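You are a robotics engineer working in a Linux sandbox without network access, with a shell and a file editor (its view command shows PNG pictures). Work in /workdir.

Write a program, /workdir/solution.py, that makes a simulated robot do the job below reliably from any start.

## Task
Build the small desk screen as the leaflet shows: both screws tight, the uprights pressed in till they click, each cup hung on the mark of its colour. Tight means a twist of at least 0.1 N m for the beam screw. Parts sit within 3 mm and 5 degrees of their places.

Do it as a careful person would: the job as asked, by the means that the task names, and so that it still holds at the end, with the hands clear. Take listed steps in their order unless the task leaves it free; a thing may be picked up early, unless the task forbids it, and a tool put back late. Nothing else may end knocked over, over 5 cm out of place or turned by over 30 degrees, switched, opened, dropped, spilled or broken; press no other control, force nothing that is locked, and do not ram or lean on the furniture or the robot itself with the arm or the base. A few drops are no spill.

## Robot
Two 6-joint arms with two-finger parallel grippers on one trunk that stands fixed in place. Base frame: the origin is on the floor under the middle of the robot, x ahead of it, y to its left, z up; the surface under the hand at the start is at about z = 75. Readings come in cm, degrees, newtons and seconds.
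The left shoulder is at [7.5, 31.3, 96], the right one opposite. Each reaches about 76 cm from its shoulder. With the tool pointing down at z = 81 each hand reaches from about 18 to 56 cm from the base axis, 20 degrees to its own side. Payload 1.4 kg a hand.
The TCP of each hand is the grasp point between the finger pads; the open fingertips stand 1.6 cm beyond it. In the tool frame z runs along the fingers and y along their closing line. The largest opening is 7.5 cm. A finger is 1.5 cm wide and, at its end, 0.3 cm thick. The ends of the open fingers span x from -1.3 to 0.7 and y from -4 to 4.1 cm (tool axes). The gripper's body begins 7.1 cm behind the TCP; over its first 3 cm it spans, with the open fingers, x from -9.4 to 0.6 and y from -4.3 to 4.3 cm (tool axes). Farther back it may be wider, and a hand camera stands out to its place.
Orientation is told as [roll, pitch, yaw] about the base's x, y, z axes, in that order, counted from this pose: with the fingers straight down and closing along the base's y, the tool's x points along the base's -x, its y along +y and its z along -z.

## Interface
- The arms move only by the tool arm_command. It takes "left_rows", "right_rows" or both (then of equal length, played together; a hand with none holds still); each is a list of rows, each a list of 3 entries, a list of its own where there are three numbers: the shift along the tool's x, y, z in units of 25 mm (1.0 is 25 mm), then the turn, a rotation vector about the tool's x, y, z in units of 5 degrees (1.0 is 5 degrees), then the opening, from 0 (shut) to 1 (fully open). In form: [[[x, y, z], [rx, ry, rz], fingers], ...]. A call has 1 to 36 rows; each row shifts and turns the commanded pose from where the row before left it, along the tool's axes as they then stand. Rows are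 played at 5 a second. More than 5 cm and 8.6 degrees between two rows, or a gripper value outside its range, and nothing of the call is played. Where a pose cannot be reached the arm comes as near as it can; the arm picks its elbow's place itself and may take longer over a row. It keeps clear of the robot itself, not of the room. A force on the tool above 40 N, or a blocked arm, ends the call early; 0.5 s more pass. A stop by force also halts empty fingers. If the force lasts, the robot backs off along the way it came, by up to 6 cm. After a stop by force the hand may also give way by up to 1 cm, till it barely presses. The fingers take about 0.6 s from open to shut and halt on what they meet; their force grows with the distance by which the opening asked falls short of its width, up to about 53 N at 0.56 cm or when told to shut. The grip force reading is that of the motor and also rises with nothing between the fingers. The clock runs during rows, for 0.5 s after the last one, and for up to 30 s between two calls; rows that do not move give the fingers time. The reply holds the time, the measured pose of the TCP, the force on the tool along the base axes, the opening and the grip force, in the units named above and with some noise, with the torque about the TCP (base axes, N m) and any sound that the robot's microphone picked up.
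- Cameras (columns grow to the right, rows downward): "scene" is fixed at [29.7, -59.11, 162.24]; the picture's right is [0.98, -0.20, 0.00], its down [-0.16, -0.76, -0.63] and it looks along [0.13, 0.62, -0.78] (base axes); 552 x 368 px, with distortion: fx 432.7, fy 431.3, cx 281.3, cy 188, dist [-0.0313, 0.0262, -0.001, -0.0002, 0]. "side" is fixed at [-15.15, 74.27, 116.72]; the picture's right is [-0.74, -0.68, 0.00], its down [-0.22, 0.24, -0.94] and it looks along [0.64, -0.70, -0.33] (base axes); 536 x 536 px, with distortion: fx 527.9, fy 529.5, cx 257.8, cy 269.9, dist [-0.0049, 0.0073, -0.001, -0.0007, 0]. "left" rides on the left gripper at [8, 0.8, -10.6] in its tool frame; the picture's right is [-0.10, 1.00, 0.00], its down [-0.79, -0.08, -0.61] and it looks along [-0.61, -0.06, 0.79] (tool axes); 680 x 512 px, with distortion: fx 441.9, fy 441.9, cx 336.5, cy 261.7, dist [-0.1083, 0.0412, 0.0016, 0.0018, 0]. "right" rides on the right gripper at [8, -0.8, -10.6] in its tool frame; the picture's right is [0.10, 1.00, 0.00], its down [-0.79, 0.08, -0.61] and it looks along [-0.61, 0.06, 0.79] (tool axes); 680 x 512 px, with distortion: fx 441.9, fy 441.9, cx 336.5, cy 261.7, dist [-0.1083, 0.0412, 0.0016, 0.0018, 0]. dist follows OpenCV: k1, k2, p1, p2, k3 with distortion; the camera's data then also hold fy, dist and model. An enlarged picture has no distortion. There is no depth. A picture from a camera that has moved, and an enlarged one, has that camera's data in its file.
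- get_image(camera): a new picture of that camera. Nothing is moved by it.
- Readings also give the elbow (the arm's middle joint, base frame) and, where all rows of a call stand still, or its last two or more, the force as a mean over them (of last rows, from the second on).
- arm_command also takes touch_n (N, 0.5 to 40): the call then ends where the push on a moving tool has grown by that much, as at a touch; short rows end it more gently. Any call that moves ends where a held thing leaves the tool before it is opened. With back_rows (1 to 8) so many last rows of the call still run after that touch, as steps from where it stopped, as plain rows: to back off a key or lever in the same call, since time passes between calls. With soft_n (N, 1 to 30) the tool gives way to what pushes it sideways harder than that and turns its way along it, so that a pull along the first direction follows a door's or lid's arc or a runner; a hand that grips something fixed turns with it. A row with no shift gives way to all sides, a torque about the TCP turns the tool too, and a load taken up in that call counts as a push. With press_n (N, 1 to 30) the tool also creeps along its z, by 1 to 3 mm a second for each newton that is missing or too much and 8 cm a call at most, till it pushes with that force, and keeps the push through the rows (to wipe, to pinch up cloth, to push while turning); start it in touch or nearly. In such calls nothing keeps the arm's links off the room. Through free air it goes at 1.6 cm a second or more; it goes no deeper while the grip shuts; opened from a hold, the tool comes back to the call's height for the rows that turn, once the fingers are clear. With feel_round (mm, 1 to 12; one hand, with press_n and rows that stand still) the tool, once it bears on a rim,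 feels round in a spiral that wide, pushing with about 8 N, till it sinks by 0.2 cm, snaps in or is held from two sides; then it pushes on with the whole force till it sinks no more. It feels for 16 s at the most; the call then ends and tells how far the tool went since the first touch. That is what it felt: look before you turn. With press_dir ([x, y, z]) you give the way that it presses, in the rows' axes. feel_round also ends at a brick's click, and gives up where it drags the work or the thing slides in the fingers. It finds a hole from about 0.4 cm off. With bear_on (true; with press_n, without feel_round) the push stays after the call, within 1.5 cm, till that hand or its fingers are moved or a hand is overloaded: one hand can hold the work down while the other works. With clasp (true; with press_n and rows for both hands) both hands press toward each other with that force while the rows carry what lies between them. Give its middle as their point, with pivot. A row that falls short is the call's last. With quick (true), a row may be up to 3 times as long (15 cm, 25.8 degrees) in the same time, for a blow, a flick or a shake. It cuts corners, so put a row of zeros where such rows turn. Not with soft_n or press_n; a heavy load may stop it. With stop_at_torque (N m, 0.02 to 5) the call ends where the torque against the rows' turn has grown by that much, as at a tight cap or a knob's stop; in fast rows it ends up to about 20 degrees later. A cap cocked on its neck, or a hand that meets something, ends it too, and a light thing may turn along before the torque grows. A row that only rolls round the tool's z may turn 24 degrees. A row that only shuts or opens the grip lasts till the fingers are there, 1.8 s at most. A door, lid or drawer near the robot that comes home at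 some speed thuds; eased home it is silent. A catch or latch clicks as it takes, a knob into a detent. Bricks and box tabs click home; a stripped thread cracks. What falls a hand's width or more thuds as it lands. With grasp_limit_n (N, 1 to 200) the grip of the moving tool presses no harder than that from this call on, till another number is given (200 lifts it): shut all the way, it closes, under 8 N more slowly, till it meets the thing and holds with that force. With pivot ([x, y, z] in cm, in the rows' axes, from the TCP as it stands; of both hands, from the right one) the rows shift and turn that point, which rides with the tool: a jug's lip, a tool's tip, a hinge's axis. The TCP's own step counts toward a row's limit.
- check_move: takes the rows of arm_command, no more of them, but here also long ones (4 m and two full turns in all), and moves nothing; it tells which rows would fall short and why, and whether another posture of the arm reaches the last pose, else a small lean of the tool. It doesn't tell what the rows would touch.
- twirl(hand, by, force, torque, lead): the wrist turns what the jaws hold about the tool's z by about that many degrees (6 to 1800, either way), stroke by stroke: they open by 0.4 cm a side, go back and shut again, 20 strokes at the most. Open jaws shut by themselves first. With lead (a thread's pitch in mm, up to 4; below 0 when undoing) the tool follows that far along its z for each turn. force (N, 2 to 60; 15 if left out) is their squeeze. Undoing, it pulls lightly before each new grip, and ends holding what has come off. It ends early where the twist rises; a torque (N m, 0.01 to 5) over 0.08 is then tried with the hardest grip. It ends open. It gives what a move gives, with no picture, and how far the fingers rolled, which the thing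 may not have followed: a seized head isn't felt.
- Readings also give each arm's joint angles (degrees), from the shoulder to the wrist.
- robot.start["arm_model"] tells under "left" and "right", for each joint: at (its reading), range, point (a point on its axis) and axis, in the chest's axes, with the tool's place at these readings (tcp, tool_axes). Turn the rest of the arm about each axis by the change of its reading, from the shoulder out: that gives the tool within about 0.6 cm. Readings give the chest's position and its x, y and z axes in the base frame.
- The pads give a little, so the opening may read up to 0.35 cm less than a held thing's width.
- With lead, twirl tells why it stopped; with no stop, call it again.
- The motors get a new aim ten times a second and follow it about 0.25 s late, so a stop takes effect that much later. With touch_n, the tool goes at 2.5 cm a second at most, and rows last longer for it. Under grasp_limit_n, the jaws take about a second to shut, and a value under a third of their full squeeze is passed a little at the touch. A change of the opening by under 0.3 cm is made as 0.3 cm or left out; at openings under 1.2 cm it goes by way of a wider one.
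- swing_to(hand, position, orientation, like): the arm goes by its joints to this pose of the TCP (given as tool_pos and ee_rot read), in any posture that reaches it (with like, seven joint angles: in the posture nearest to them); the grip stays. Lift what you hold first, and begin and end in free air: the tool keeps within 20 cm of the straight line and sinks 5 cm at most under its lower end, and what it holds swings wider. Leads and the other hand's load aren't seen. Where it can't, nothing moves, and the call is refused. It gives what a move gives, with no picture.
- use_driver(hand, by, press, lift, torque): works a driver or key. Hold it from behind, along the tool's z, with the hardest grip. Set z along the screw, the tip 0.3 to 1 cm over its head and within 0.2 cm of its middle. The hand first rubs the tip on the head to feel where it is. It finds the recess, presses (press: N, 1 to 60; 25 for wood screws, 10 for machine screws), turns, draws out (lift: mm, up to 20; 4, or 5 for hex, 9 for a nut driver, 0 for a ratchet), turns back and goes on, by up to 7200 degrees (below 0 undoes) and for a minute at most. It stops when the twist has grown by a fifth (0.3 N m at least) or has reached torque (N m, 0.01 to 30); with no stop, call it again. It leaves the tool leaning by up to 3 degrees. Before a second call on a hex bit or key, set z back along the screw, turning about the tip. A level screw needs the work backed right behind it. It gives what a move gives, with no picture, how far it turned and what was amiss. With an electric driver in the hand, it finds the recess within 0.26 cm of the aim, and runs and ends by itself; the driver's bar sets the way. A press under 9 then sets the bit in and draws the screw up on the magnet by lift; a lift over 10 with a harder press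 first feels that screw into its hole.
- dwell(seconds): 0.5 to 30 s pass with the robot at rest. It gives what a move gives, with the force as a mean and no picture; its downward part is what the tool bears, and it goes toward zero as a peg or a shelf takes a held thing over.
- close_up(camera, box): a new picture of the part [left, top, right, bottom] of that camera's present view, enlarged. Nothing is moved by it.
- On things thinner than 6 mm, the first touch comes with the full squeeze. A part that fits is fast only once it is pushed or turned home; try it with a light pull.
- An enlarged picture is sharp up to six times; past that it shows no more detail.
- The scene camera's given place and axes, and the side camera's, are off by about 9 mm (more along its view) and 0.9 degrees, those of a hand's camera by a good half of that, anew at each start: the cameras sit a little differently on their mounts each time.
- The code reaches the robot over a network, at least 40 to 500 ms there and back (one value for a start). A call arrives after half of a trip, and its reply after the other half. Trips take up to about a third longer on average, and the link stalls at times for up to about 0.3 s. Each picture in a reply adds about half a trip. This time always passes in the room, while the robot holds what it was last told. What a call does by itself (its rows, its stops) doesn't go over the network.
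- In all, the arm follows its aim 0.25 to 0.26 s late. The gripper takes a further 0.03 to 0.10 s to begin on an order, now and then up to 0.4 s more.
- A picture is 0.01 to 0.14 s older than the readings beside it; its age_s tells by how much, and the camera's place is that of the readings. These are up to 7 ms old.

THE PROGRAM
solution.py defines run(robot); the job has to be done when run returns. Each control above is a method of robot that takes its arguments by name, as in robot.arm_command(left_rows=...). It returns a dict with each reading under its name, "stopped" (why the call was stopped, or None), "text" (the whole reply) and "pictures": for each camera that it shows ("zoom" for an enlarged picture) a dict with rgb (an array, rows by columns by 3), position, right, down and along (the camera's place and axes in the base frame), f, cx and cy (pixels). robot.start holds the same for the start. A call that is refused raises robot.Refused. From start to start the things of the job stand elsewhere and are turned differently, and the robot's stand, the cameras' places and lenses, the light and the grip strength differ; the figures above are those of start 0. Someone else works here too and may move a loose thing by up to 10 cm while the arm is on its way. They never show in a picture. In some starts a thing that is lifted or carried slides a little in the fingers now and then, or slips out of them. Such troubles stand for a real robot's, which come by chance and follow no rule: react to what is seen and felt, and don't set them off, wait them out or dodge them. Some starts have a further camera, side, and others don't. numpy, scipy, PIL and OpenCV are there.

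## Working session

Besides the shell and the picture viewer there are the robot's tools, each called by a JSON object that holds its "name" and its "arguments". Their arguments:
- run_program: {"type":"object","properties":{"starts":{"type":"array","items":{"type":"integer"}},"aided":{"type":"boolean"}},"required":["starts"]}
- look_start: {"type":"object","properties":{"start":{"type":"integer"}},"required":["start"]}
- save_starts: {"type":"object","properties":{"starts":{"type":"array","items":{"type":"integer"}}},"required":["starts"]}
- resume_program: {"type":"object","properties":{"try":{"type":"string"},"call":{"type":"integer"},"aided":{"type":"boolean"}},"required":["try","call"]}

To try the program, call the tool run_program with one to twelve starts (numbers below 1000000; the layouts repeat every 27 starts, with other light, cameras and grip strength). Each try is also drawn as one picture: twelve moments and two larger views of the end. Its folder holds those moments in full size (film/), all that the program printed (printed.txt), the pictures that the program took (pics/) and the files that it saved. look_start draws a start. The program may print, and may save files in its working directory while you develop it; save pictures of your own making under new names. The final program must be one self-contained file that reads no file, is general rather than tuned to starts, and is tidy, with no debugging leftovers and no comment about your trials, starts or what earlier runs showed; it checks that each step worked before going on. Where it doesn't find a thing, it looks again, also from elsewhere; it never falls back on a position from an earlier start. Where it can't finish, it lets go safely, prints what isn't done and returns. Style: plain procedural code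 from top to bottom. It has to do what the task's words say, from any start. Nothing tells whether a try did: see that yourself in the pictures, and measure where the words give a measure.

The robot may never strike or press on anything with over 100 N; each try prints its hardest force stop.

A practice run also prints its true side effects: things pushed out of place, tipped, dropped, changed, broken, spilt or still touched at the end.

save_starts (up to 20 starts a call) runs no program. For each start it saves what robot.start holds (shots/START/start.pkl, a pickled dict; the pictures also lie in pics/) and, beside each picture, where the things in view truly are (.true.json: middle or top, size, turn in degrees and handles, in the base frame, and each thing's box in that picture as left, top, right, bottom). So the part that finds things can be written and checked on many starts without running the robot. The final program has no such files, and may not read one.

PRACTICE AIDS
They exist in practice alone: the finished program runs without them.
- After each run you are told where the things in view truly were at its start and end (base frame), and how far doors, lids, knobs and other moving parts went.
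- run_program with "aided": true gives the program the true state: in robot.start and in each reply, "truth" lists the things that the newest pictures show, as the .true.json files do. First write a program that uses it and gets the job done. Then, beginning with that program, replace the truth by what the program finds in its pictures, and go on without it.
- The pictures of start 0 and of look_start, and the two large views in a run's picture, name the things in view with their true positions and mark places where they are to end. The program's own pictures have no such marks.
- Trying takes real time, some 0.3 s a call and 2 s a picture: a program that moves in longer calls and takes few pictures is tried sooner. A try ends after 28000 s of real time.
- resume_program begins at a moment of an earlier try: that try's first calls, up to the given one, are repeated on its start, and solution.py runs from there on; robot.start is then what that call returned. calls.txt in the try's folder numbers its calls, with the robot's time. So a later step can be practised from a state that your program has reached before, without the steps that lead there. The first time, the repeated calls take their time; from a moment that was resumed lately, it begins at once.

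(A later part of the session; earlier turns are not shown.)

View /tmp/g.png

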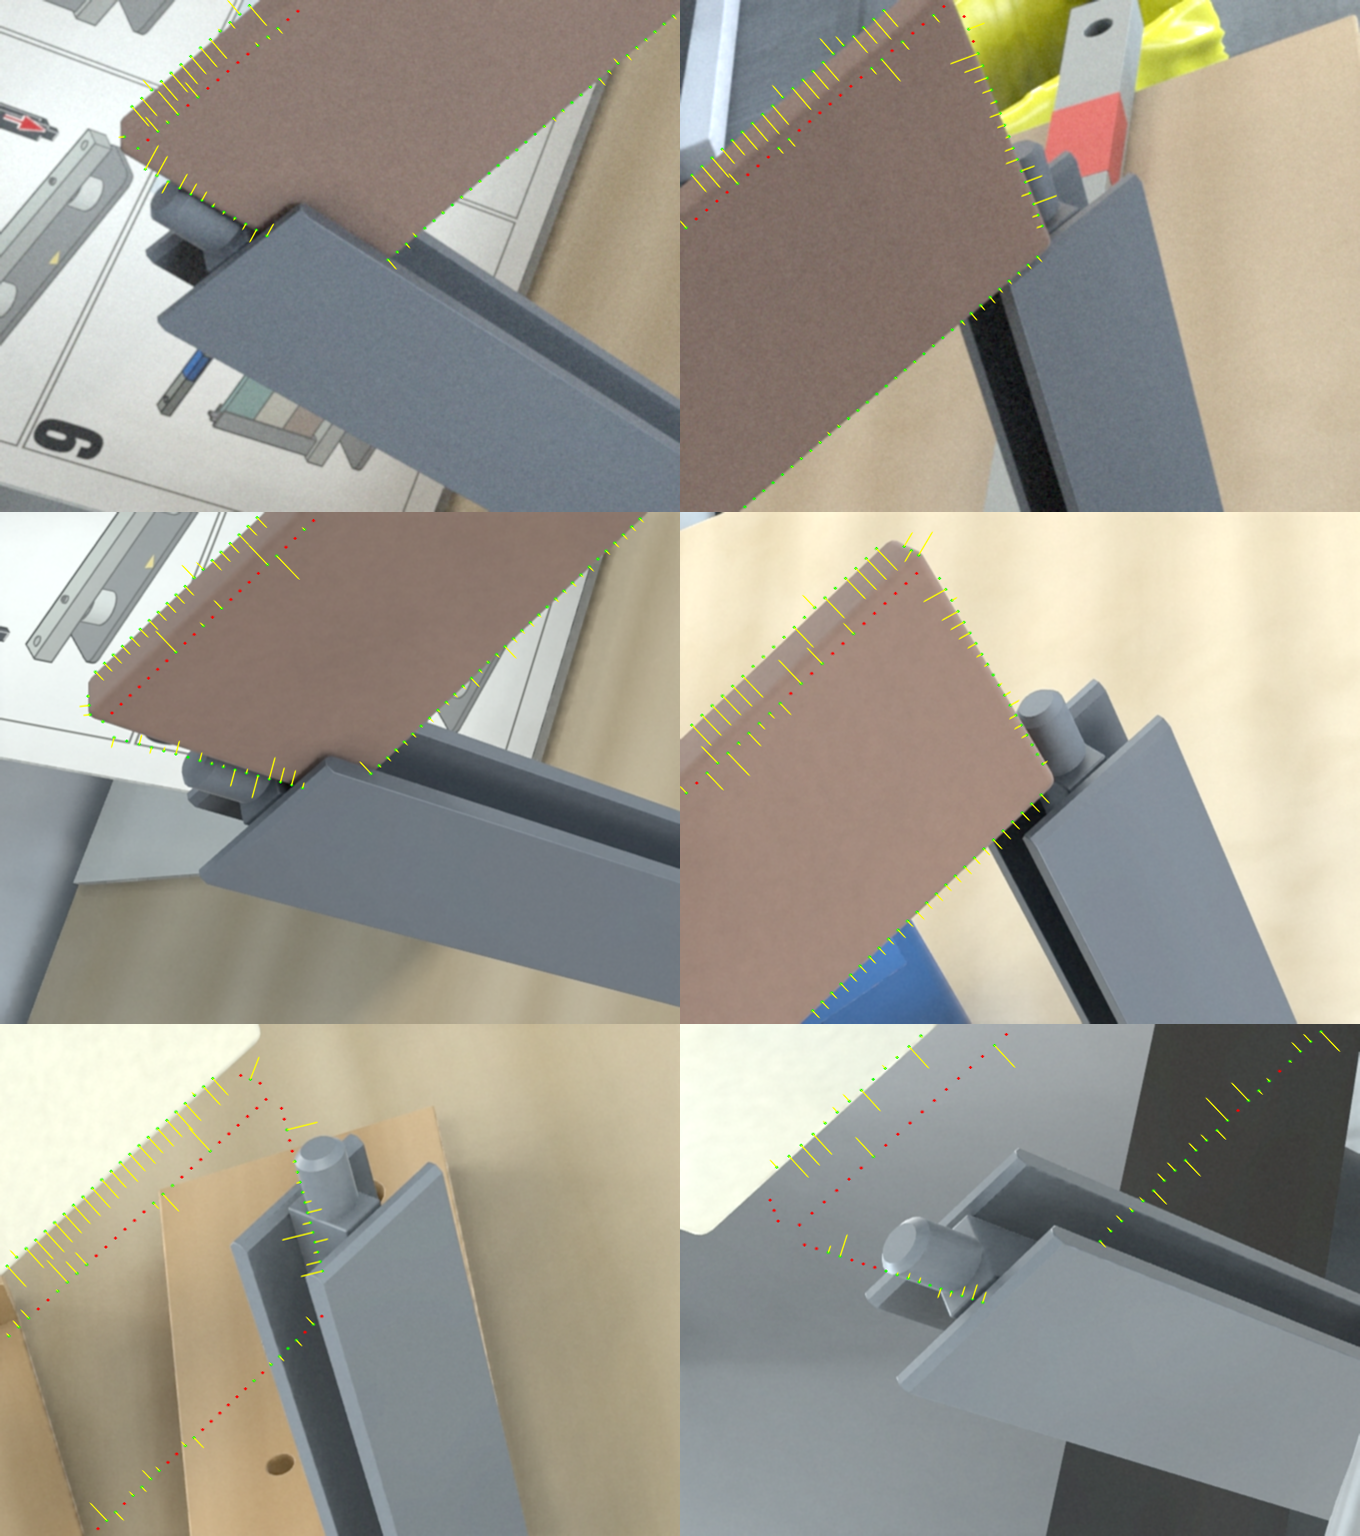

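```bash
cd /workdir/dev; wc -l geo.py shapes.py see.py kin.py parts.py belief.py find.py move.py plan.py look.py survey.py grasp.py handle.py haul.py mate.py screw.py build.py; cat mk.py; cat geo.py shapes.py
```

```text
   100 geo.py
    93 shapes.py
   195 see.py
   107 kin.py
   128 parts.py
   184 belief.py
   224 find.py
   145 move.py
   117 plan.py
    66 look.py
   110 survey.py
   142 grasp.py
   173 handle.py
   107 haul.py
   147 mate.py
    82 screw.py
   115 build.py
  2235 total
import sys,re
MODS='geo shapes see kin parts belief find move plan look survey grasp handle haul mate screw build'.split()
args=sys.argv[1:]
final='--final' in args
args=[a for a in args if a!='--final']
out=''
for f in ([] if final else ['trace0'])+MODS+args:
    s=open('/workdir/dev/'+f+'.py').read()
    s=re.sub(r'(?m)^from \w+ import \*\n','',s)
    if final: s=re.sub(r'(?m)^.*#dbg\n','',s)
    out+=('\n\n' if out else '')+s
open('/workdir/solution.py','w').write(out)
from trace0 import *
from itertools import product

import cv2
import numpy as np
from scipy.sparse.csgraph import dijkstra
from scipy.spatial import ConvexHull
from scipy.spatial.transform import Rotation

# ---------------------------------------------------------------- geometry (cm, degrees)

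HANDS = ("left", "right")
SIDE = {"left": 1, "right": -1}
OTHER = {"left": "right", "right": "left"}
TABLE = 75.0
X, Y, Z = np.eye(3)
DOWN = np.diag([-1.0, 1.0, -1.0])


def unit(v):
    return v / (np.linalg.norm(v, axis=-1, keepdims=True) + 1e-12)


def turn(axis, degrees):
    return cv2.Rodrigues(np.asarray(axis, float) * np.radians(degrees))[0]


def turn_vector(R):
    """The rotation vector of R, in degrees."""
    v = np.array([R[2, 1] - R[1, 2], R[0, 2] - R[2, 0], R[1, 0] - R[0, 1]]) / 2
    sine, cosine = np.linalg.norm(v), (np.trace(R) - 1) / 2
    if cosine < -0.99:
        return np.degrees(cv2.Rodrigues(np.ascontiguousarray(R))[0].ravel())
    return unit(v) * np.degrees(np.arctan2(sine, cosine))


def pose(R=np.eye(3), p=(0, 0, 0)):
    T = np.eye(4)
    T[:3, :3], T[:3, 3] = R, p
    return T


def shift(x=0.0, y=0.0, z=0.0):
    return pose(p=(x, y, z))


def spin(axis, degrees):
    return pose(turn(axis, degrees))


def flat_pose(x, y, yaw, z=TABLE):
    return pose(turn(Z, yaw), (x, y, z))


def flat_poses(places):
    """The poses of any number of places (x, y, yaw)."""
    T, angle = np.zeros(places.shape[:-1] + (4, 4)) + np.eye(4), np.radians(places[..., 2])
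    T[..., 0, 0], T[..., 0, 1], T[..., 1, 0], T[..., 1, 1] = np.cos(angle), -np.sin(angle), np.sin(angle), np.cos(angle)
    T[..., :2, 3] = places[..., :2]
    return T


def inverse(T):
    return pose(T[:3, :3].T, -T[:3, :3].T @ T[:3, 3])


def apply(T, points):
    return np.asarray(points, float) @ T[:3, :3].T + T[:3, 3]


def nudge(v):
    """The pose of a small motion: three shifts, then a rotation vector."""
    return pose(turn(v[3:], 1.0), v[:3])


def gap(A, B):
    """The small motion, in A's axes, that leads from A to B."""
    D = inverse(A) @ B
    return np.r_[D[:3, 3], turn_vector(D[:3, :3])]


def carry_over(T):
    """The matrix that tells a small motion of frame T in the axes that T is given in."""
    R, p = T[:3, :3], T[:3, 3]
    A = np.zeros((6, 6))
    A[:3, :3] = A[3:, 3:] = R
    A[:3, 3:] = np.radians(np.cross(p, R.T).T)
    return A


def yaw_of(T):
    return np.degrees(np.arctan2(T[1, 0], T[0, 0]))


def tilt_of(T):
    return np.degrees(np.arccos(np.clip(T[2, 2], -1, 1)))


def wrap(degrees, period=360.0):
    return (degrees + period / 2) % period - period / 2
from geo import *
# ---------------------------------------------------------------- outlines of things
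# An outline is a table of edge points: core point, tangent, the normals of the two faces that
# meet there, the rounding radius, a weight and the point's number along its edge.

STEP = 0.1


def edge_rows(points, tangent, first, second, radius, weight):
    rows = np.zeros((len(points), 15))
    rows[:, 3:6], rows[:, 6:9], rows[:, 9:12] = tangent, first, second
    rows[:, 0:3] = points - radius * (rows[:, 6:9] + rows[:, 9:12])
    rows[:, 12], rows[:, 13], rows[:, 14] = radius, weight, np.arange(len(points)) - len(points) // 2
    return rows


def line(a, b, first=Z, second=Z, radius=0.0, weight=1.0):
    a, b = np.array(a, float), np.array(b, float)
    length = np.linalg.norm(b - a)
    half = max(0, int((length / 2 - radius - 0.06) / STEP))
    along = length / 2 + STEP * np.arange(-half, half + 1)
    return edge_rows(a + along[:, None] * unit(b - a), unit(b - a), first, second, radius, weight)


def ring(centre, size, face=Z, hole=False, radius=0.0, weight=1.0, arc=(0, 360)):
    count = max(4, int(max(48 / 360, np.radians(size) / STEP) * (arc[1] - arc[0])))
    angle = np.radians(arc[0] + (np.arange(count) + 0.5) / count * (arc[1] - arc[0]))
    out = np.c_[np.cos(angle), np.sin(angle), 0 * angle]
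    return edge_rows(centre + size * out, np.cross(Z, out), face, -out if hole else out, radius, weight)


def rod(x, y, size, low, high, weight=1.0):
    rows = line((x, y, low), (x, y, high), 0 * Z, 0 * Z, 0.0, weight)
    rows[:, 12] = size
    return np.vstack([rows, rows * np.r_[np.ones(12), -1, 1, 1]])


def block_edges(low, high, radius=0.0, base=1.0):
    ends, rows = np.array([low, high], float), []
    for axis in range(3):
        u, v = (axis + 1) % 3, (axis + 2) % 3
        for i, j in ((0, 0), (0, 1), (1, 0), (1, 1)):
            a, b = ends.copy()
            a[u] = b[u] = ends[i, u]
            a[v] = b[v] = ends[j, v]
            weight = base if axis != 2 and a[2] == low[2] else 1.0
            rows.append(line(a, b, np.eye(3)[u] * (2 * i - 1), np.eye(3)[v] * (2 * j - 1), radius, weight))
    return np.vstack(rows)


def rounded_rim(x, y, corner, z, face=Z, radius=0.0, weight=1.0, hole=False):
    """The rim of a rectangle with round corners that spans the ranges x and y at height z."""
    rows, out = [], -1 if hole else 1
    for i, sign in enumerate((-1, 1)):
        rows.append(line((x[0] + corner, y[i], z), (x[1] - corner, y[i], z), face, out * sign * Y, radius, weight))
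        rows.append(line((x[i], y[0] + corner, z), (x[i], y[1] - corner, z), face, out * sign * X, radius, weight))
    if corner > 0.3:
        for k, (i, j) in enumerate(((1, 1), (0, 1), (0, 0), (1, 0))):
            centre = np.array([x[i] + corner * (1 - 2 * i), y[j] + corner * (1 - 2 * j), z])
            rows.append(ring(centre, corner, face, hole, radius, weight, (90 * k, 90 * k + 90)))
    return np.vstack(rows)


def box(low, high, cuts=()):
    """A convex solid: a box, from which planes may cut something off."""
    return np.array(low, float), np.array(high, float), np.reshape(cuts, (-1, 4))


def drum(x, y, size, low, high):
    out = np.array([turn(Z, 22.5 * k)[0] for k in range(16)])
    return box((x - size, y - size, low), (x + size, y + size, high), np.c_[out, -out @ (x, y, 0) - 0.98 * size])


def hull(points, swell):
    cuts = np.unique(ConvexHull(points).equations.round(4), axis=0) - [0, 0, 0, swell]
    return box(points.min(0) - swell, points.max(0) + swell, cuts)


def solid_distance(points, low, high, cuts):
    beyond = np.maximum(low - points, points - high)
    distance = np.linalg.norm(np.maximum(beyond, 0), axis=-1) + np.minimum(beyond.max(-1), 0)
    return np.maximum(distance, (points @ cuts[:, :3].T + cuts[:, 3]).max(-1)) if len(cuts) else distance


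def patch(colour, low, high, weight=1.0):
    """Points spread through a box that should all show one colour."""
    spread = (np.arange(1, 17)[:, None] * [0.618034, 0.414214, 0.732051]) % 1
    return colour, np.array(low) + spread * (np.array(high) - low), weight


def shape(solids, edges, patches=(), period=360):
    """A thing's solids, outline and colours; it looks the same after a turn by period (0: any turn)."""
    return {"solids": solids, "edges": np.vstack(edges), "patches": patches, "period": period}
```

```bash
cd /workdir/dev; cat see.py kin.py
```

```text
from shapes import *
# ---------------------------------------------------------------- fitting an outline to pictures

DIRECTIONS = 12
SWELLING = 0.02


def make_view(picture):
    """A picture with its lens, and for each edge direction the distance to the nearest such edge."""
    rgb = picture["rgb"].astype(np.float32)
    level = np.log(cv2.GaussianBlur(rgb, (0, 0), 1.2) + 0.25 * rgb.mean() + 2)
    gx = cv2.Sobel(level, cv2.CV_32F, 1, 0, scale=1 / 8)
    gy = cv2.Sobel(level, cv2.CV_32F, 0, 1, scale=1 / 8)
    channel = (gx * gx + gy * gy).argmax(2)[..., None]
    gx, gy = np.take_along_axis(gx, channel, 2)[..., 0], np.take_along_axis(gy, channel, 2)[..., 0]
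    floor = max(0.006, 2.2 * np.percentile(np.hypot(gx, gy)[::3, ::3], 35))
    edges = cv2.Canny((gx * 2e4).astype(np.int16), (gy * 2e4).astype(np.int16), floor * 2e4, floor * 4e4, L2gradient=True) > 0
    angle = np.arctan2(gy, gx) * DIRECTIONS / np.pi
    reach = [cv2.distanceTransform((~(edges & (abs(wrap(angle - k, DIRECTIONS)) < 1.1))).astype(np.uint8), cv2.DIST_L2, 3)
             for k in range(DIRECTIONS)]
    return {"smooth": cv2.GaussianBlur(rgb, (0, 0), 0.8), "reach": np.minimum(reach, 250).astype(np.uint8),
            "floor": floor, "dark": 0.25 * rgb.mean() + 2, "f": np.array([picture["f"], picture.get("fy", picture["f"])]),
            "centre": np.array([picture["cx"], picture["cy"]]), "dist": np.array(picture.get("dist", np.zeros(5))),
            "size": np.array(rgb.shape[1::-1])}


def project(view, points):
    """Pixels of points given in the camera's axes."""
    k1, k2, p1, p2, _ = view["dist"]
    depth = np.maximum(points[..., 2], 0.5)
    x, y = np.clip(points[..., 0] / depth, -3, 3), np.clip(points[..., 1] / depth, -3, 3)
    rr = x * x + y * y
    bend = 1 + k1 * rr + k2 * rr * rr
    return np.stack([x * bend + 2 * p1 * x * y + p2 * (rr + 2 * x * x),
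                     y * bend + p1 * (rr + 2 * y * y) + 2 * p2 * x * y], -1) * view["f"] + view["centre"]


def hidden(points, solids):
    """Which points a solid hides from the camera; solids are (pose, low corner, high corner, cuts)."""
    covered, length = np.zeros(len(points), bool), np.linalg.norm(points, axis=1)
    for T, low, high, cuts in solids:
        middle, size = apply(T, (low + high) / 2), np.linalg.norm(high - low) / 2
        along = np.clip(points @ middle / length, 0, length)
        near = np.flatnonzero((middle @ middle - along * (2 * points @ middle / length - along) < size ** 2) & ~covered)
        if len(near):
            planes = np.vstack([np.c_[np.eye(3), 0.02 - high], np.c_[-np.eye(3), low + 0.02], cuts]) @ inverse(T)
            rate = points[near] @ planes[:, :3].T + 1e-12
            meet = -planes[:, 3] / rate
            enter, leave = np.where(rate < 0, meet, 0).max(1), np.where(rate > 0, meet, 1).min(1)
            covered[near] = (np.minimum(leave, 1) - np.maximum(enter, 0)) * length[near] > 0.15
    return covered


def in_picture(view, points, border=4):
    at = project(view, points)
    return (points[..., 2] > 3) & (at > border).all(-1) & (at < view["size"] - 1 - border).all(-1)


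def visible_edges(view, outline, T, solids, spacing=4.0, border=4):
    """Edge points of an outline at pose T (in the camera's axes) that the picture should show."""
    rows = outline["edges"]
    eye = inverse(T)[:3, 3]
    sight = eye - rows[:, :3]
    distance = np.linalg.norm(sight, axis=1)
    sight /= distance[:, None]
    across = np.cross(rows[:, 3:6], sight)
    pixels = STEP * view["f"][0] * np.linalg.norm(across, axis=1) / distance
    stride = np.minimum(2 ** np.ceil(np.log2(np.maximum(spacing / (pixels + 1e-6), 1))), 32)
    first, second = (rows[:, 6:9] * sight).sum(1), (rows[:, 9:12] * sight).sum(1)
    round_side = ~rows[:, 6:9].any(1)
    keep = (rows[:, 14] % stride == 0) & (round_side | (np.maximum(first, second) > 0.04))
    corner = unit(rows[:, 6:9] + rows[:, 9:12])
    rim = round_side | (np.minimum(first, second) < 0)
    out = unit(across) * np.where((across * corner).sum(1) < 0, -1, 1)[:, None]
    nearness = np.clip(rows[:, 12] / (distance * np.linalg.norm(across, axis=1) + 1e-6), -0.9, 0.9)[:, None]
    out = np.sqrt(1 - nearness ** 2) * out + nearness * np.cross(unit(across), rows[:, 3:6])
    out = (np.where(rim[:, None], out, corner) * np.where(rows[:, 12:13] < 0, -1, 1))[keep]
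    rows, rim = rows[keep], rim[keep]
    local = rows[:, :3] + abs(rows[:, 12:13]) * out
    points = apply(T, local)
    keep = in_picture(view, points, border)
    keep[keep] = ~hidden(points[keep], [(T,) + s for s in outline["solids"]] + solids)
    weight = rows[:, 13] * np.where(rim | (rows[:, 12] < 0.05), 1.0, 0.3)
    return {"local": local[keep], "tangent": rows[keep, 3:6], "out": out[keep], "weight": weight[keep]}


def edge_pixels(view, edges, T):
    """Where the edge points fall, their normals there, and how the pixels follow a small motion of T."""
    local, R = edges["local"], T[:3, :3]
    points = apply(T, local)
    at = project(view, points)
    along = unit(project(view, points + 0.01 * edges["tangent"] @ R.T) - at)
    moves = np.concatenate([np.broadcast_to(np.eye(3), (len(local), 3, 3)),
                            np.radians(np.cross(np.eye(3), local[:, None, :]))], 1) @ R.T
    slope = (project(view, points[:, None, :] + 0.001 * moves) - at[:, None, :]) / 0.001
    return at, np.c_[-along[:, 1], along[:, 0]], slope, points[:, 2]


def edge_misses(view, at, normal):
    """Distance from each pixel to the nearest edge of the picture that runs the same way."""
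    direction = np.round(np.arctan2(normal[..., 1], normal[..., 0]) * DIRECTIONS / np.pi).astype(int) % DIRECTIONS
    u, v = np.moveaxis(np.clip(at + 0.5, 0, view["size"] - 1).astype(int), -1, 0)
    return view["reach"][direction, v, u].astype(np.float32)


def telling_weights(weight, rows, cover):
    """Weights that sum to one, half of them going by how much each point alone tells about the pose."""
    spread = np.linalg.inv(rows.T @ (rows * weight[:, None]) + np.linalg.inv(cover))
    leverage = weight * (rows @ spread * rows).sum(1)
    return (weight / weight.sum() + leverage / leverage.sum()) / 2


def search_pose(views, outline, T, cover, solids, rng):
    """Try many poses round T, spread as its covariance says, and narrow in on the best."""
    root, tables = np.linalg.cholesky(cover + 1e-9 * np.eye(6)), []
    for number, view in enumerate(views):
        edges = visible_edges(view, outline, T, solids, 8.0 if number else 5.0)
        at, normal, slope, depth = edge_pixels(view, edges, T)
        slope = np.einsum("ij,nik->njk", root, slope).reshape(-1, 12)
        tables.append(np.c_[at, normal, slope, edges["weight"], np.maximum(1.3, 0.03 * view["f"][0] / depth), 0 * depth + number])
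    table = np.vstack(tables).astype(np.float32)
    if len(table) < 8:
        return T
    slope = table[:, 4:16].reshape(-1, 6, 2) / table[:, 17, None, None]
    spread = np.sqrt((slope ** 2).sum((1, 2)).mean())
    if spread < 0.8:
        return T
    weight = telling_weights(table[:, 16], (slope * table[:, None, 2:4]).sum(2), np.eye(6) / 10)
    pick, weight = np.unique(np.searchsorted(np.cumsum(weight), (np.arange(320) + 0.5) / 321), return_counts=True)
    table, slope, weight = table[pick], slope[pick], weight / 320
    axes, sizes, _ = np.linalg.svd(slope.transpose(1, 0, 2).reshape(6, -1) / np.sqrt(len(pick)), full_matrices=False)
    tries = rng.normal(size=(3000, 6)) * 1.2
    for width in np.geomspace(max(spread / 4, 1.5), 1, 7):
        moved = table[:, :2] + np.tensordot(tries.astype(np.float32), slope, (1, 1)) * table[:, 17:18]
        misses = np.hstack([edge_misses(view, moved[:, table[:, 18] == number], table[table[:, 18] == number, 2:4])
                            for number, view in enumerate(views)])
        score = (1 / (1 + (misses / width / table[:, 17]) ** 2)) @ weight - 0.004 * (tries ** 2).sum(1)
        best = tries[np.argsort(-score)[:60]]
        steps = np.minimum(0.6, width / (sizes + 1e-6)) * rng.normal(size=(900, 6)) * rng.uniform(0.2, 1, (900, 1))
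        tries = np.vstack([best, best[(rng.random(900) ** 2 * 60).astype(int)] + steps @ axes.T])
    return T @ nudge(root @ best[0])


def find_edges(view, at, normal, reach):
    """For each point, the offset along its normal of the likeliest edge, and whether there is one."""
    offsets = np.arange(-2 * reach - 3, 2 * reach + 3.1) / 2
    along = np.c_[normal[:, 1], -normal[:, 0]]
    strip = at[:, None, :] + offsets[None, :, None] * normal[:, None, :]
    profile = sum(cv2.remap(view["smooth"], (strip + k * along[:, None, :]).astype(np.float32), None, cv2.INTER_CUBIC,
                            borderMode=cv2.BORDER_REPLICATE) for k in (-1.5, 0, 1.5)) / 3
    slope = np.linalg.norm(profile[:, 4:] - profile[:, :-4], axis=2) / 2 / np.sqrt(3)
    contrast = slope / (profile[:, 2:-2].mean(2) + view["dark"]) / view["floor"]
    before, here, after = slope[:, :-2], slope[:, 1:-1], slope[:, 2:]
    peak = (here >= before) & (here > after) & (contrast[:, 1:-1] > 0.8)
    place = offsets[3:-3] + 0.25 * (before - after) / np.minimum(before - 2 * here + after, -1e-6)
    merit = peak * np.minimum(contrast[:, 1:-1], 6) ** 0.5 * np.exp(-0.5 * (offsets[3:-3] / (0.5 * reach)) ** 2)
    best, index = merit.argmax(1), np.arange(len(at))
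    return place[index, best], peak[index, best], np.minimum(contrast[:, 1:-1][index, best] / 3, 1)


def measure_edges(view, edges, T, reach):
    """A table of edge points: how each follows the pose and a swelling of the thing, its offset, its weight in the fit,
    its weight in the outline and whether it was found."""
    at, normal, slope, depth = edge_pixels(view, edges, T)
    scale = view["f"][0] / depth
    offset, there, sharp = find_edges(view, at, normal, int(reach * np.clip(np.median(scale) / 40, 1, 2)))
    rows = np.einsum("nik,nk->ni", slope, normal)
    error = np.hypot(0.35, 0.012 * scale)
    width = np.maximum(0.4 * reach, 2 * error)
    weight = edges["weight"] * there * sharp / (1 + (offset / width) ** 2) ** 2 / error ** 2 * np.minimum(0.25, 3.3 / scale)
    found = there & (abs(offset) < np.maximum(1.2, 2.5 * error))
    return np.c_[rows, (rows[:, :3] * edges["out"]).sum(1), offset, weight, edges["weight"], found]


def refine_pose(views, outline, T, prior, cover, solids):
    """Pull the outline onto the edges of pictures taken from one place.

    Gives the pose, what the pictures say about it (a matrix and a vector of information),
    the share of the outline that was found, and the number of points looked for.
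    """
    belief = np.linalg.inv(cover + 1e-9 * np.eye(6))
    for stage, reach in enumerate((4, 4, 3, 2, 2)):
        if stage in (0, 2):
            shown = [(view, visible_edges(view, outline, T, solids)) for view in views]
        tables = [measure_edges(view, edges, T, reach) for view, edges in shown if len(edges["local"]) > 3]
        if not tables:
            return prior, np.zeros((6, 6)), np.zeros(6), 0.0, 0
        table = np.vstack(tables)
        sums = table[:, :7].T @ (table[:, :8] * table[:, 8:9])
        sums = sums[:6] - np.outer(sums[:6, 6], sums[6]) / (sums[6, 6] + 1 / SWELLING ** 2)
        matrix, vector = sums[:, :6], sums[:, 7]
        step = np.linalg.solve(matrix + belief, vector + belief @ gap(T, prior))
        T, vector = T @ nudge(step), vector - matrix @ step
    share = telling_weights(table[:, 9], table[:, :6], np.diag(np.repeat([0.05, 0.4], 3) ** 2)) @ table[:, 10]
    return T, matrix, vector, share, len(table)
from see import *
# ---------------------------------------------------------------- the arms' geometry

BASE = {"left": np.array([6.0, 30.0, 96.0]), "right": np.array([6.0, -30.0, 96.0])}
LINKS = np.array([[0, 0, 0], [2, 0, 0], [0, 0, 26.4], [24.5, 0, 6], [0, 0, -7.4], [0, 0, 0]])
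AXES = [2, 1, 1, 1, 0, 2]
ZEROS = np.array([0, 0, 90, 90, 0, 0])
FLANGE = pose(DOWN, (-4.4, 0, -16.63))
LOWEST = np.array([-140, -80, 0, -88, -88, -118])
HIGHEST = np.array([140, 118, 160, 88, 88, 118])
MASSES = [(1, (0, 0, 13), 1.0), (2, (14, 0, 5), 0.9), (3, (0, 0, -5), 0.4), (4, (0, 0, 0), 0.3), (6, (-3, 0, -9), 0.8)]
GIVE = [0, 0.04, 0.08, 0.37, 0.71]
FINGER_EDGES = [(-1, [(0.666, 0.388, 1.322), (0.691, 0.803, -1.14), (0.705, 2.542, -5.354), (0.683, 2.561, -6.247)]),
                (-1, [(0.527, 0.073, 1.668), (-0.675, 0.028, 1.452), (-4.519, 0.225, -2.992)]),
                (1, [(0.654, 0.277, 1.41), (0.682, 0.712, -1.135), (0.669, 2.31, -4.931), (0.425, 2.485, -6.505)]),
                (1, [(0.344, -0.044, 1.906), (-1.248, -0.071, 0.695), (-4.667, 0.158, -3.113)]),
                (1, [(0.747, -3.091, -6.349), (0.679, 2.467, -6.29)])]
FINGER_WAIST = [(0.7, 0, -1.14), (0.7, 0.78, -1.14), (-2.9, 0, -1.14), (-2.9, 0.4, -1.14)]
FINGER_TIP = [(0.68, 0, 1.65), (-0.75, 0, 1.65), (0.68, 0.33, 1.65), (-0.75, 0.3, 1.65)]
FINGER_ROOT = [(0.7, 0, -6.3), (0.7, 2.55, -5.2), (0.7, 2.55, -6.3), (-9.4, 0, -6.3), (-9.4, 0.5, -6.3), (-7.5, 0, -5.3)]
FINGER_PIECES = {side: [hull(np.array(FINGER_WAIST + end) * [1, side, 1], 0.1) for end in (FINGER_TIP, FINGER_ROOT)] for side in (-1, 1)}
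FINGER_SPHERES = [(0.5, 1.47, 0.17), (-0.6, 1.47, 0.17), (0.45, 0.5, 0.26), (-0.5, 0.5, 0.24), (-1.35, 0.5, 0.22),
                  (0.35, -0.8, 0.37), (-1, -0.8, 0.33), (-2.3, -0.8, 0.3), (0.1, -2.4, 0.65), (-1.9, -2.4, 0.5),
                  (-3.6, -2.4, 0.4), (-0.2, -4.1, 1.0), (-3, -4.1, 0.8), (-5.3, -4.1, 0.6), (-0.5, -5.6, 1.3),
                  (-3.5, -5.6, 1.0), (-6.3, -5.6, 0.9), (-8.7, -5.8, 0.7)]
ARM_SPHERES = ([(6, x, y, -8.2, 1.9) for x in (-1.2, -4.4, -7.6) for y in (-2.8, 0, 2.8)]
               + [(6, -4.4, 0, -12, 3.5), (6, -4.4, 0, -16.6, 3.5), (6, 2, 0, -12, 1), (6, 5, 0, -12, 1.2), (6, 8.7, 0, -11.6, 2.4)]
               + [(3, 0, 0, 0, 4), (3, 0, 0, -4, 3.5), (3, 6.5, 0, -7.4, 4.2), (2, 0, 0, 0, 5)]
               + [(2, x, 0, 6, 3) for x in (2, 6, 10, 14, 18, 21)] + [(1, 0, 0, z, 3.5) for z in (4, 10, 16, 21)])


def link_frames(hand, angles):
    """The frames of the six joints and of the tool, for any number of sets of joint angles."""
    angles = np.radians(np.asarray(angles, float) - ZEROS)
    T, frames = pose(p=BASE[hand]), []
    for j, axis in enumerate(AXES):
        step = np.zeros(angles.shape[:-1] + (4, 4)) + pose(p=LINKS[j])
        u, v, c, s = (axis + 1) % 3, (axis + 2) % 3, np.cos(angles[..., j]), np.sin(angles[..., j])
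        step[..., u, u], step[..., u, v], step[..., v, u], step[..., v, v] = c, -s, s, c
        T = T @ step
        frames.append(T)
    return frames + [T @ FLANGE]


def joints_for(hand, T):
    """Joint angles that put the tool at T (any number of poses), and how far the arm is from stretched."""
    x, z = T[..., :3, 0], T[..., :3, 2]
    wrist = T[..., :3, 3] - 16.63 * z - 4.4 * x - BASE[hand]
    first = np.arctan2(wrist[..., 1], wrist[..., 0])
    out = np.stack([np.cos(first), np.sin(first), 0 * first], -1)
    side = np.cross(Z, out)
    pitch = np.arctan2(-(z * out).sum(-1), -z[..., 2])
    reach, rise = (wrist * out).sum(-1) - 2 + 7.4 * np.sin(pitch), wrist[..., 2] + 7.4 * np.cos(pitch)
    upper, fore, span = 26.4, np.hypot(24.5, 6), np.hypot(reach, rise)
    bend = np.arccos(np.clip((span ** 2 - upper ** 2 - fore ** 2) / (2 * upper * fore), -1, 1))
    second = np.arctan2(reach, rise) - np.arctan2(fore * np.sin(bend), upper + fore * np.cos(bend))
    third = bend + np.arctan2(6, 24.5)
    fifth = np.arcsin(np.clip((z * side).sum(-1), -1, 1))
    axle = out * np.cos(pitch)[..., None] - Z * np.sin(pitch)[..., None]
    sixth = np.arctan2((np.cross(axle, x) * z).sum(-1), -(axle * x).sum(-1))
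    angles = np.degrees(np.stack([first, second, third, pitch + np.pi - second - third, fifth, sixth], -1))
    return angles, upper + fore - span


def sag(hand, angles):
    """How far the links hang below what the motors read, by their own weight."""
    frames, droop = link_frames(hand, angles), np.zeros(np.shape(angles))
    for link, point, mass in MASSES:
        place = frames[link][..., :3, :] @ np.r_[point, 1]
        for j in range(1, min(link + 1, 5)):
            lever = np.cross(Z, place - frames[j][..., :3, 3])
            droop[..., j] += GIVE[j] * 0.0981 * mass * (lever * frames[j][..., :3, AXES[j]]).sum(-1)
    return droop


def camera_mount(hand):
    along = unit(np.array([-0.6093, -0.0598 * SIDE[hand], 0.7907]))
    right = np.array([-0.0976 * SIDE[hand], 0.9952, 0])
    right = unit(right - along * (right @ along))
    return pose(np.c_[right, np.cross(along, right), along], (7.955, 0.782 * SIDE[hand], -10.63))


def finger_outline(hand, width):
    edges = []
    for side, corners in FINGER_EDGES:
        corners = (np.array(corners) + [0, width / 2, 0]) * [1, side * SIDE[hand], 1]
        edges += [line(a, b, X, X) for a, b in zip(corners, corners[1:])]
    return shape([], edges)


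def body_solids(frames, width, with_camera):
    """The parts of an arm that may hide something from a camera."""
    tool = frames[6]
    solids = [(tool @ shift(y=side * width / 2),) + piece for side in (-1, 1) for piece in FINGER_PIECES[side]]
    solids += [(tool,) + box((-9.4, -6.4, -10.1), (0.85, 6.4, -6.15))]
    if with_camera:
        solids += [(tool,) + drum(-4.4, 0, 3.2, -20, -10), (tool,) + box((-2, -2.6, -13.5), (10.7, 2.6, -9.7)),
                   (frames[3],) + box((-3.5, -3.5, -11), (10, 3.5, 3.5)), (frames[2],) + box((-4, -3, 2), (24, 3, 9))]
    return solids


def body_spheres(frames, width):
    """Centres and radii of spheres that enclose an arm, the more loosely the farther from its fingertips."""
    fingers = [(6, x, side * (width / 2 + r), z, r) for x, z, r in FINGER_SPHERES for side in (-1, 1)]
    table = np.array(fingers + ARM_SPHERES)
    centres = [frames[k][..., None, :3, :3] @ table[table[:, 0] == k, 1:4, None] + frames[k][..., None, :3, 3:] for k in (6, 3, 2, 1)]
    return np.concatenate(centres, -3)[..., 0], table[:, 4] + np.where(table[:, 0] == 6, np.clip(-table[:, 3] / 12, 0, 0.7), 0.8)
```

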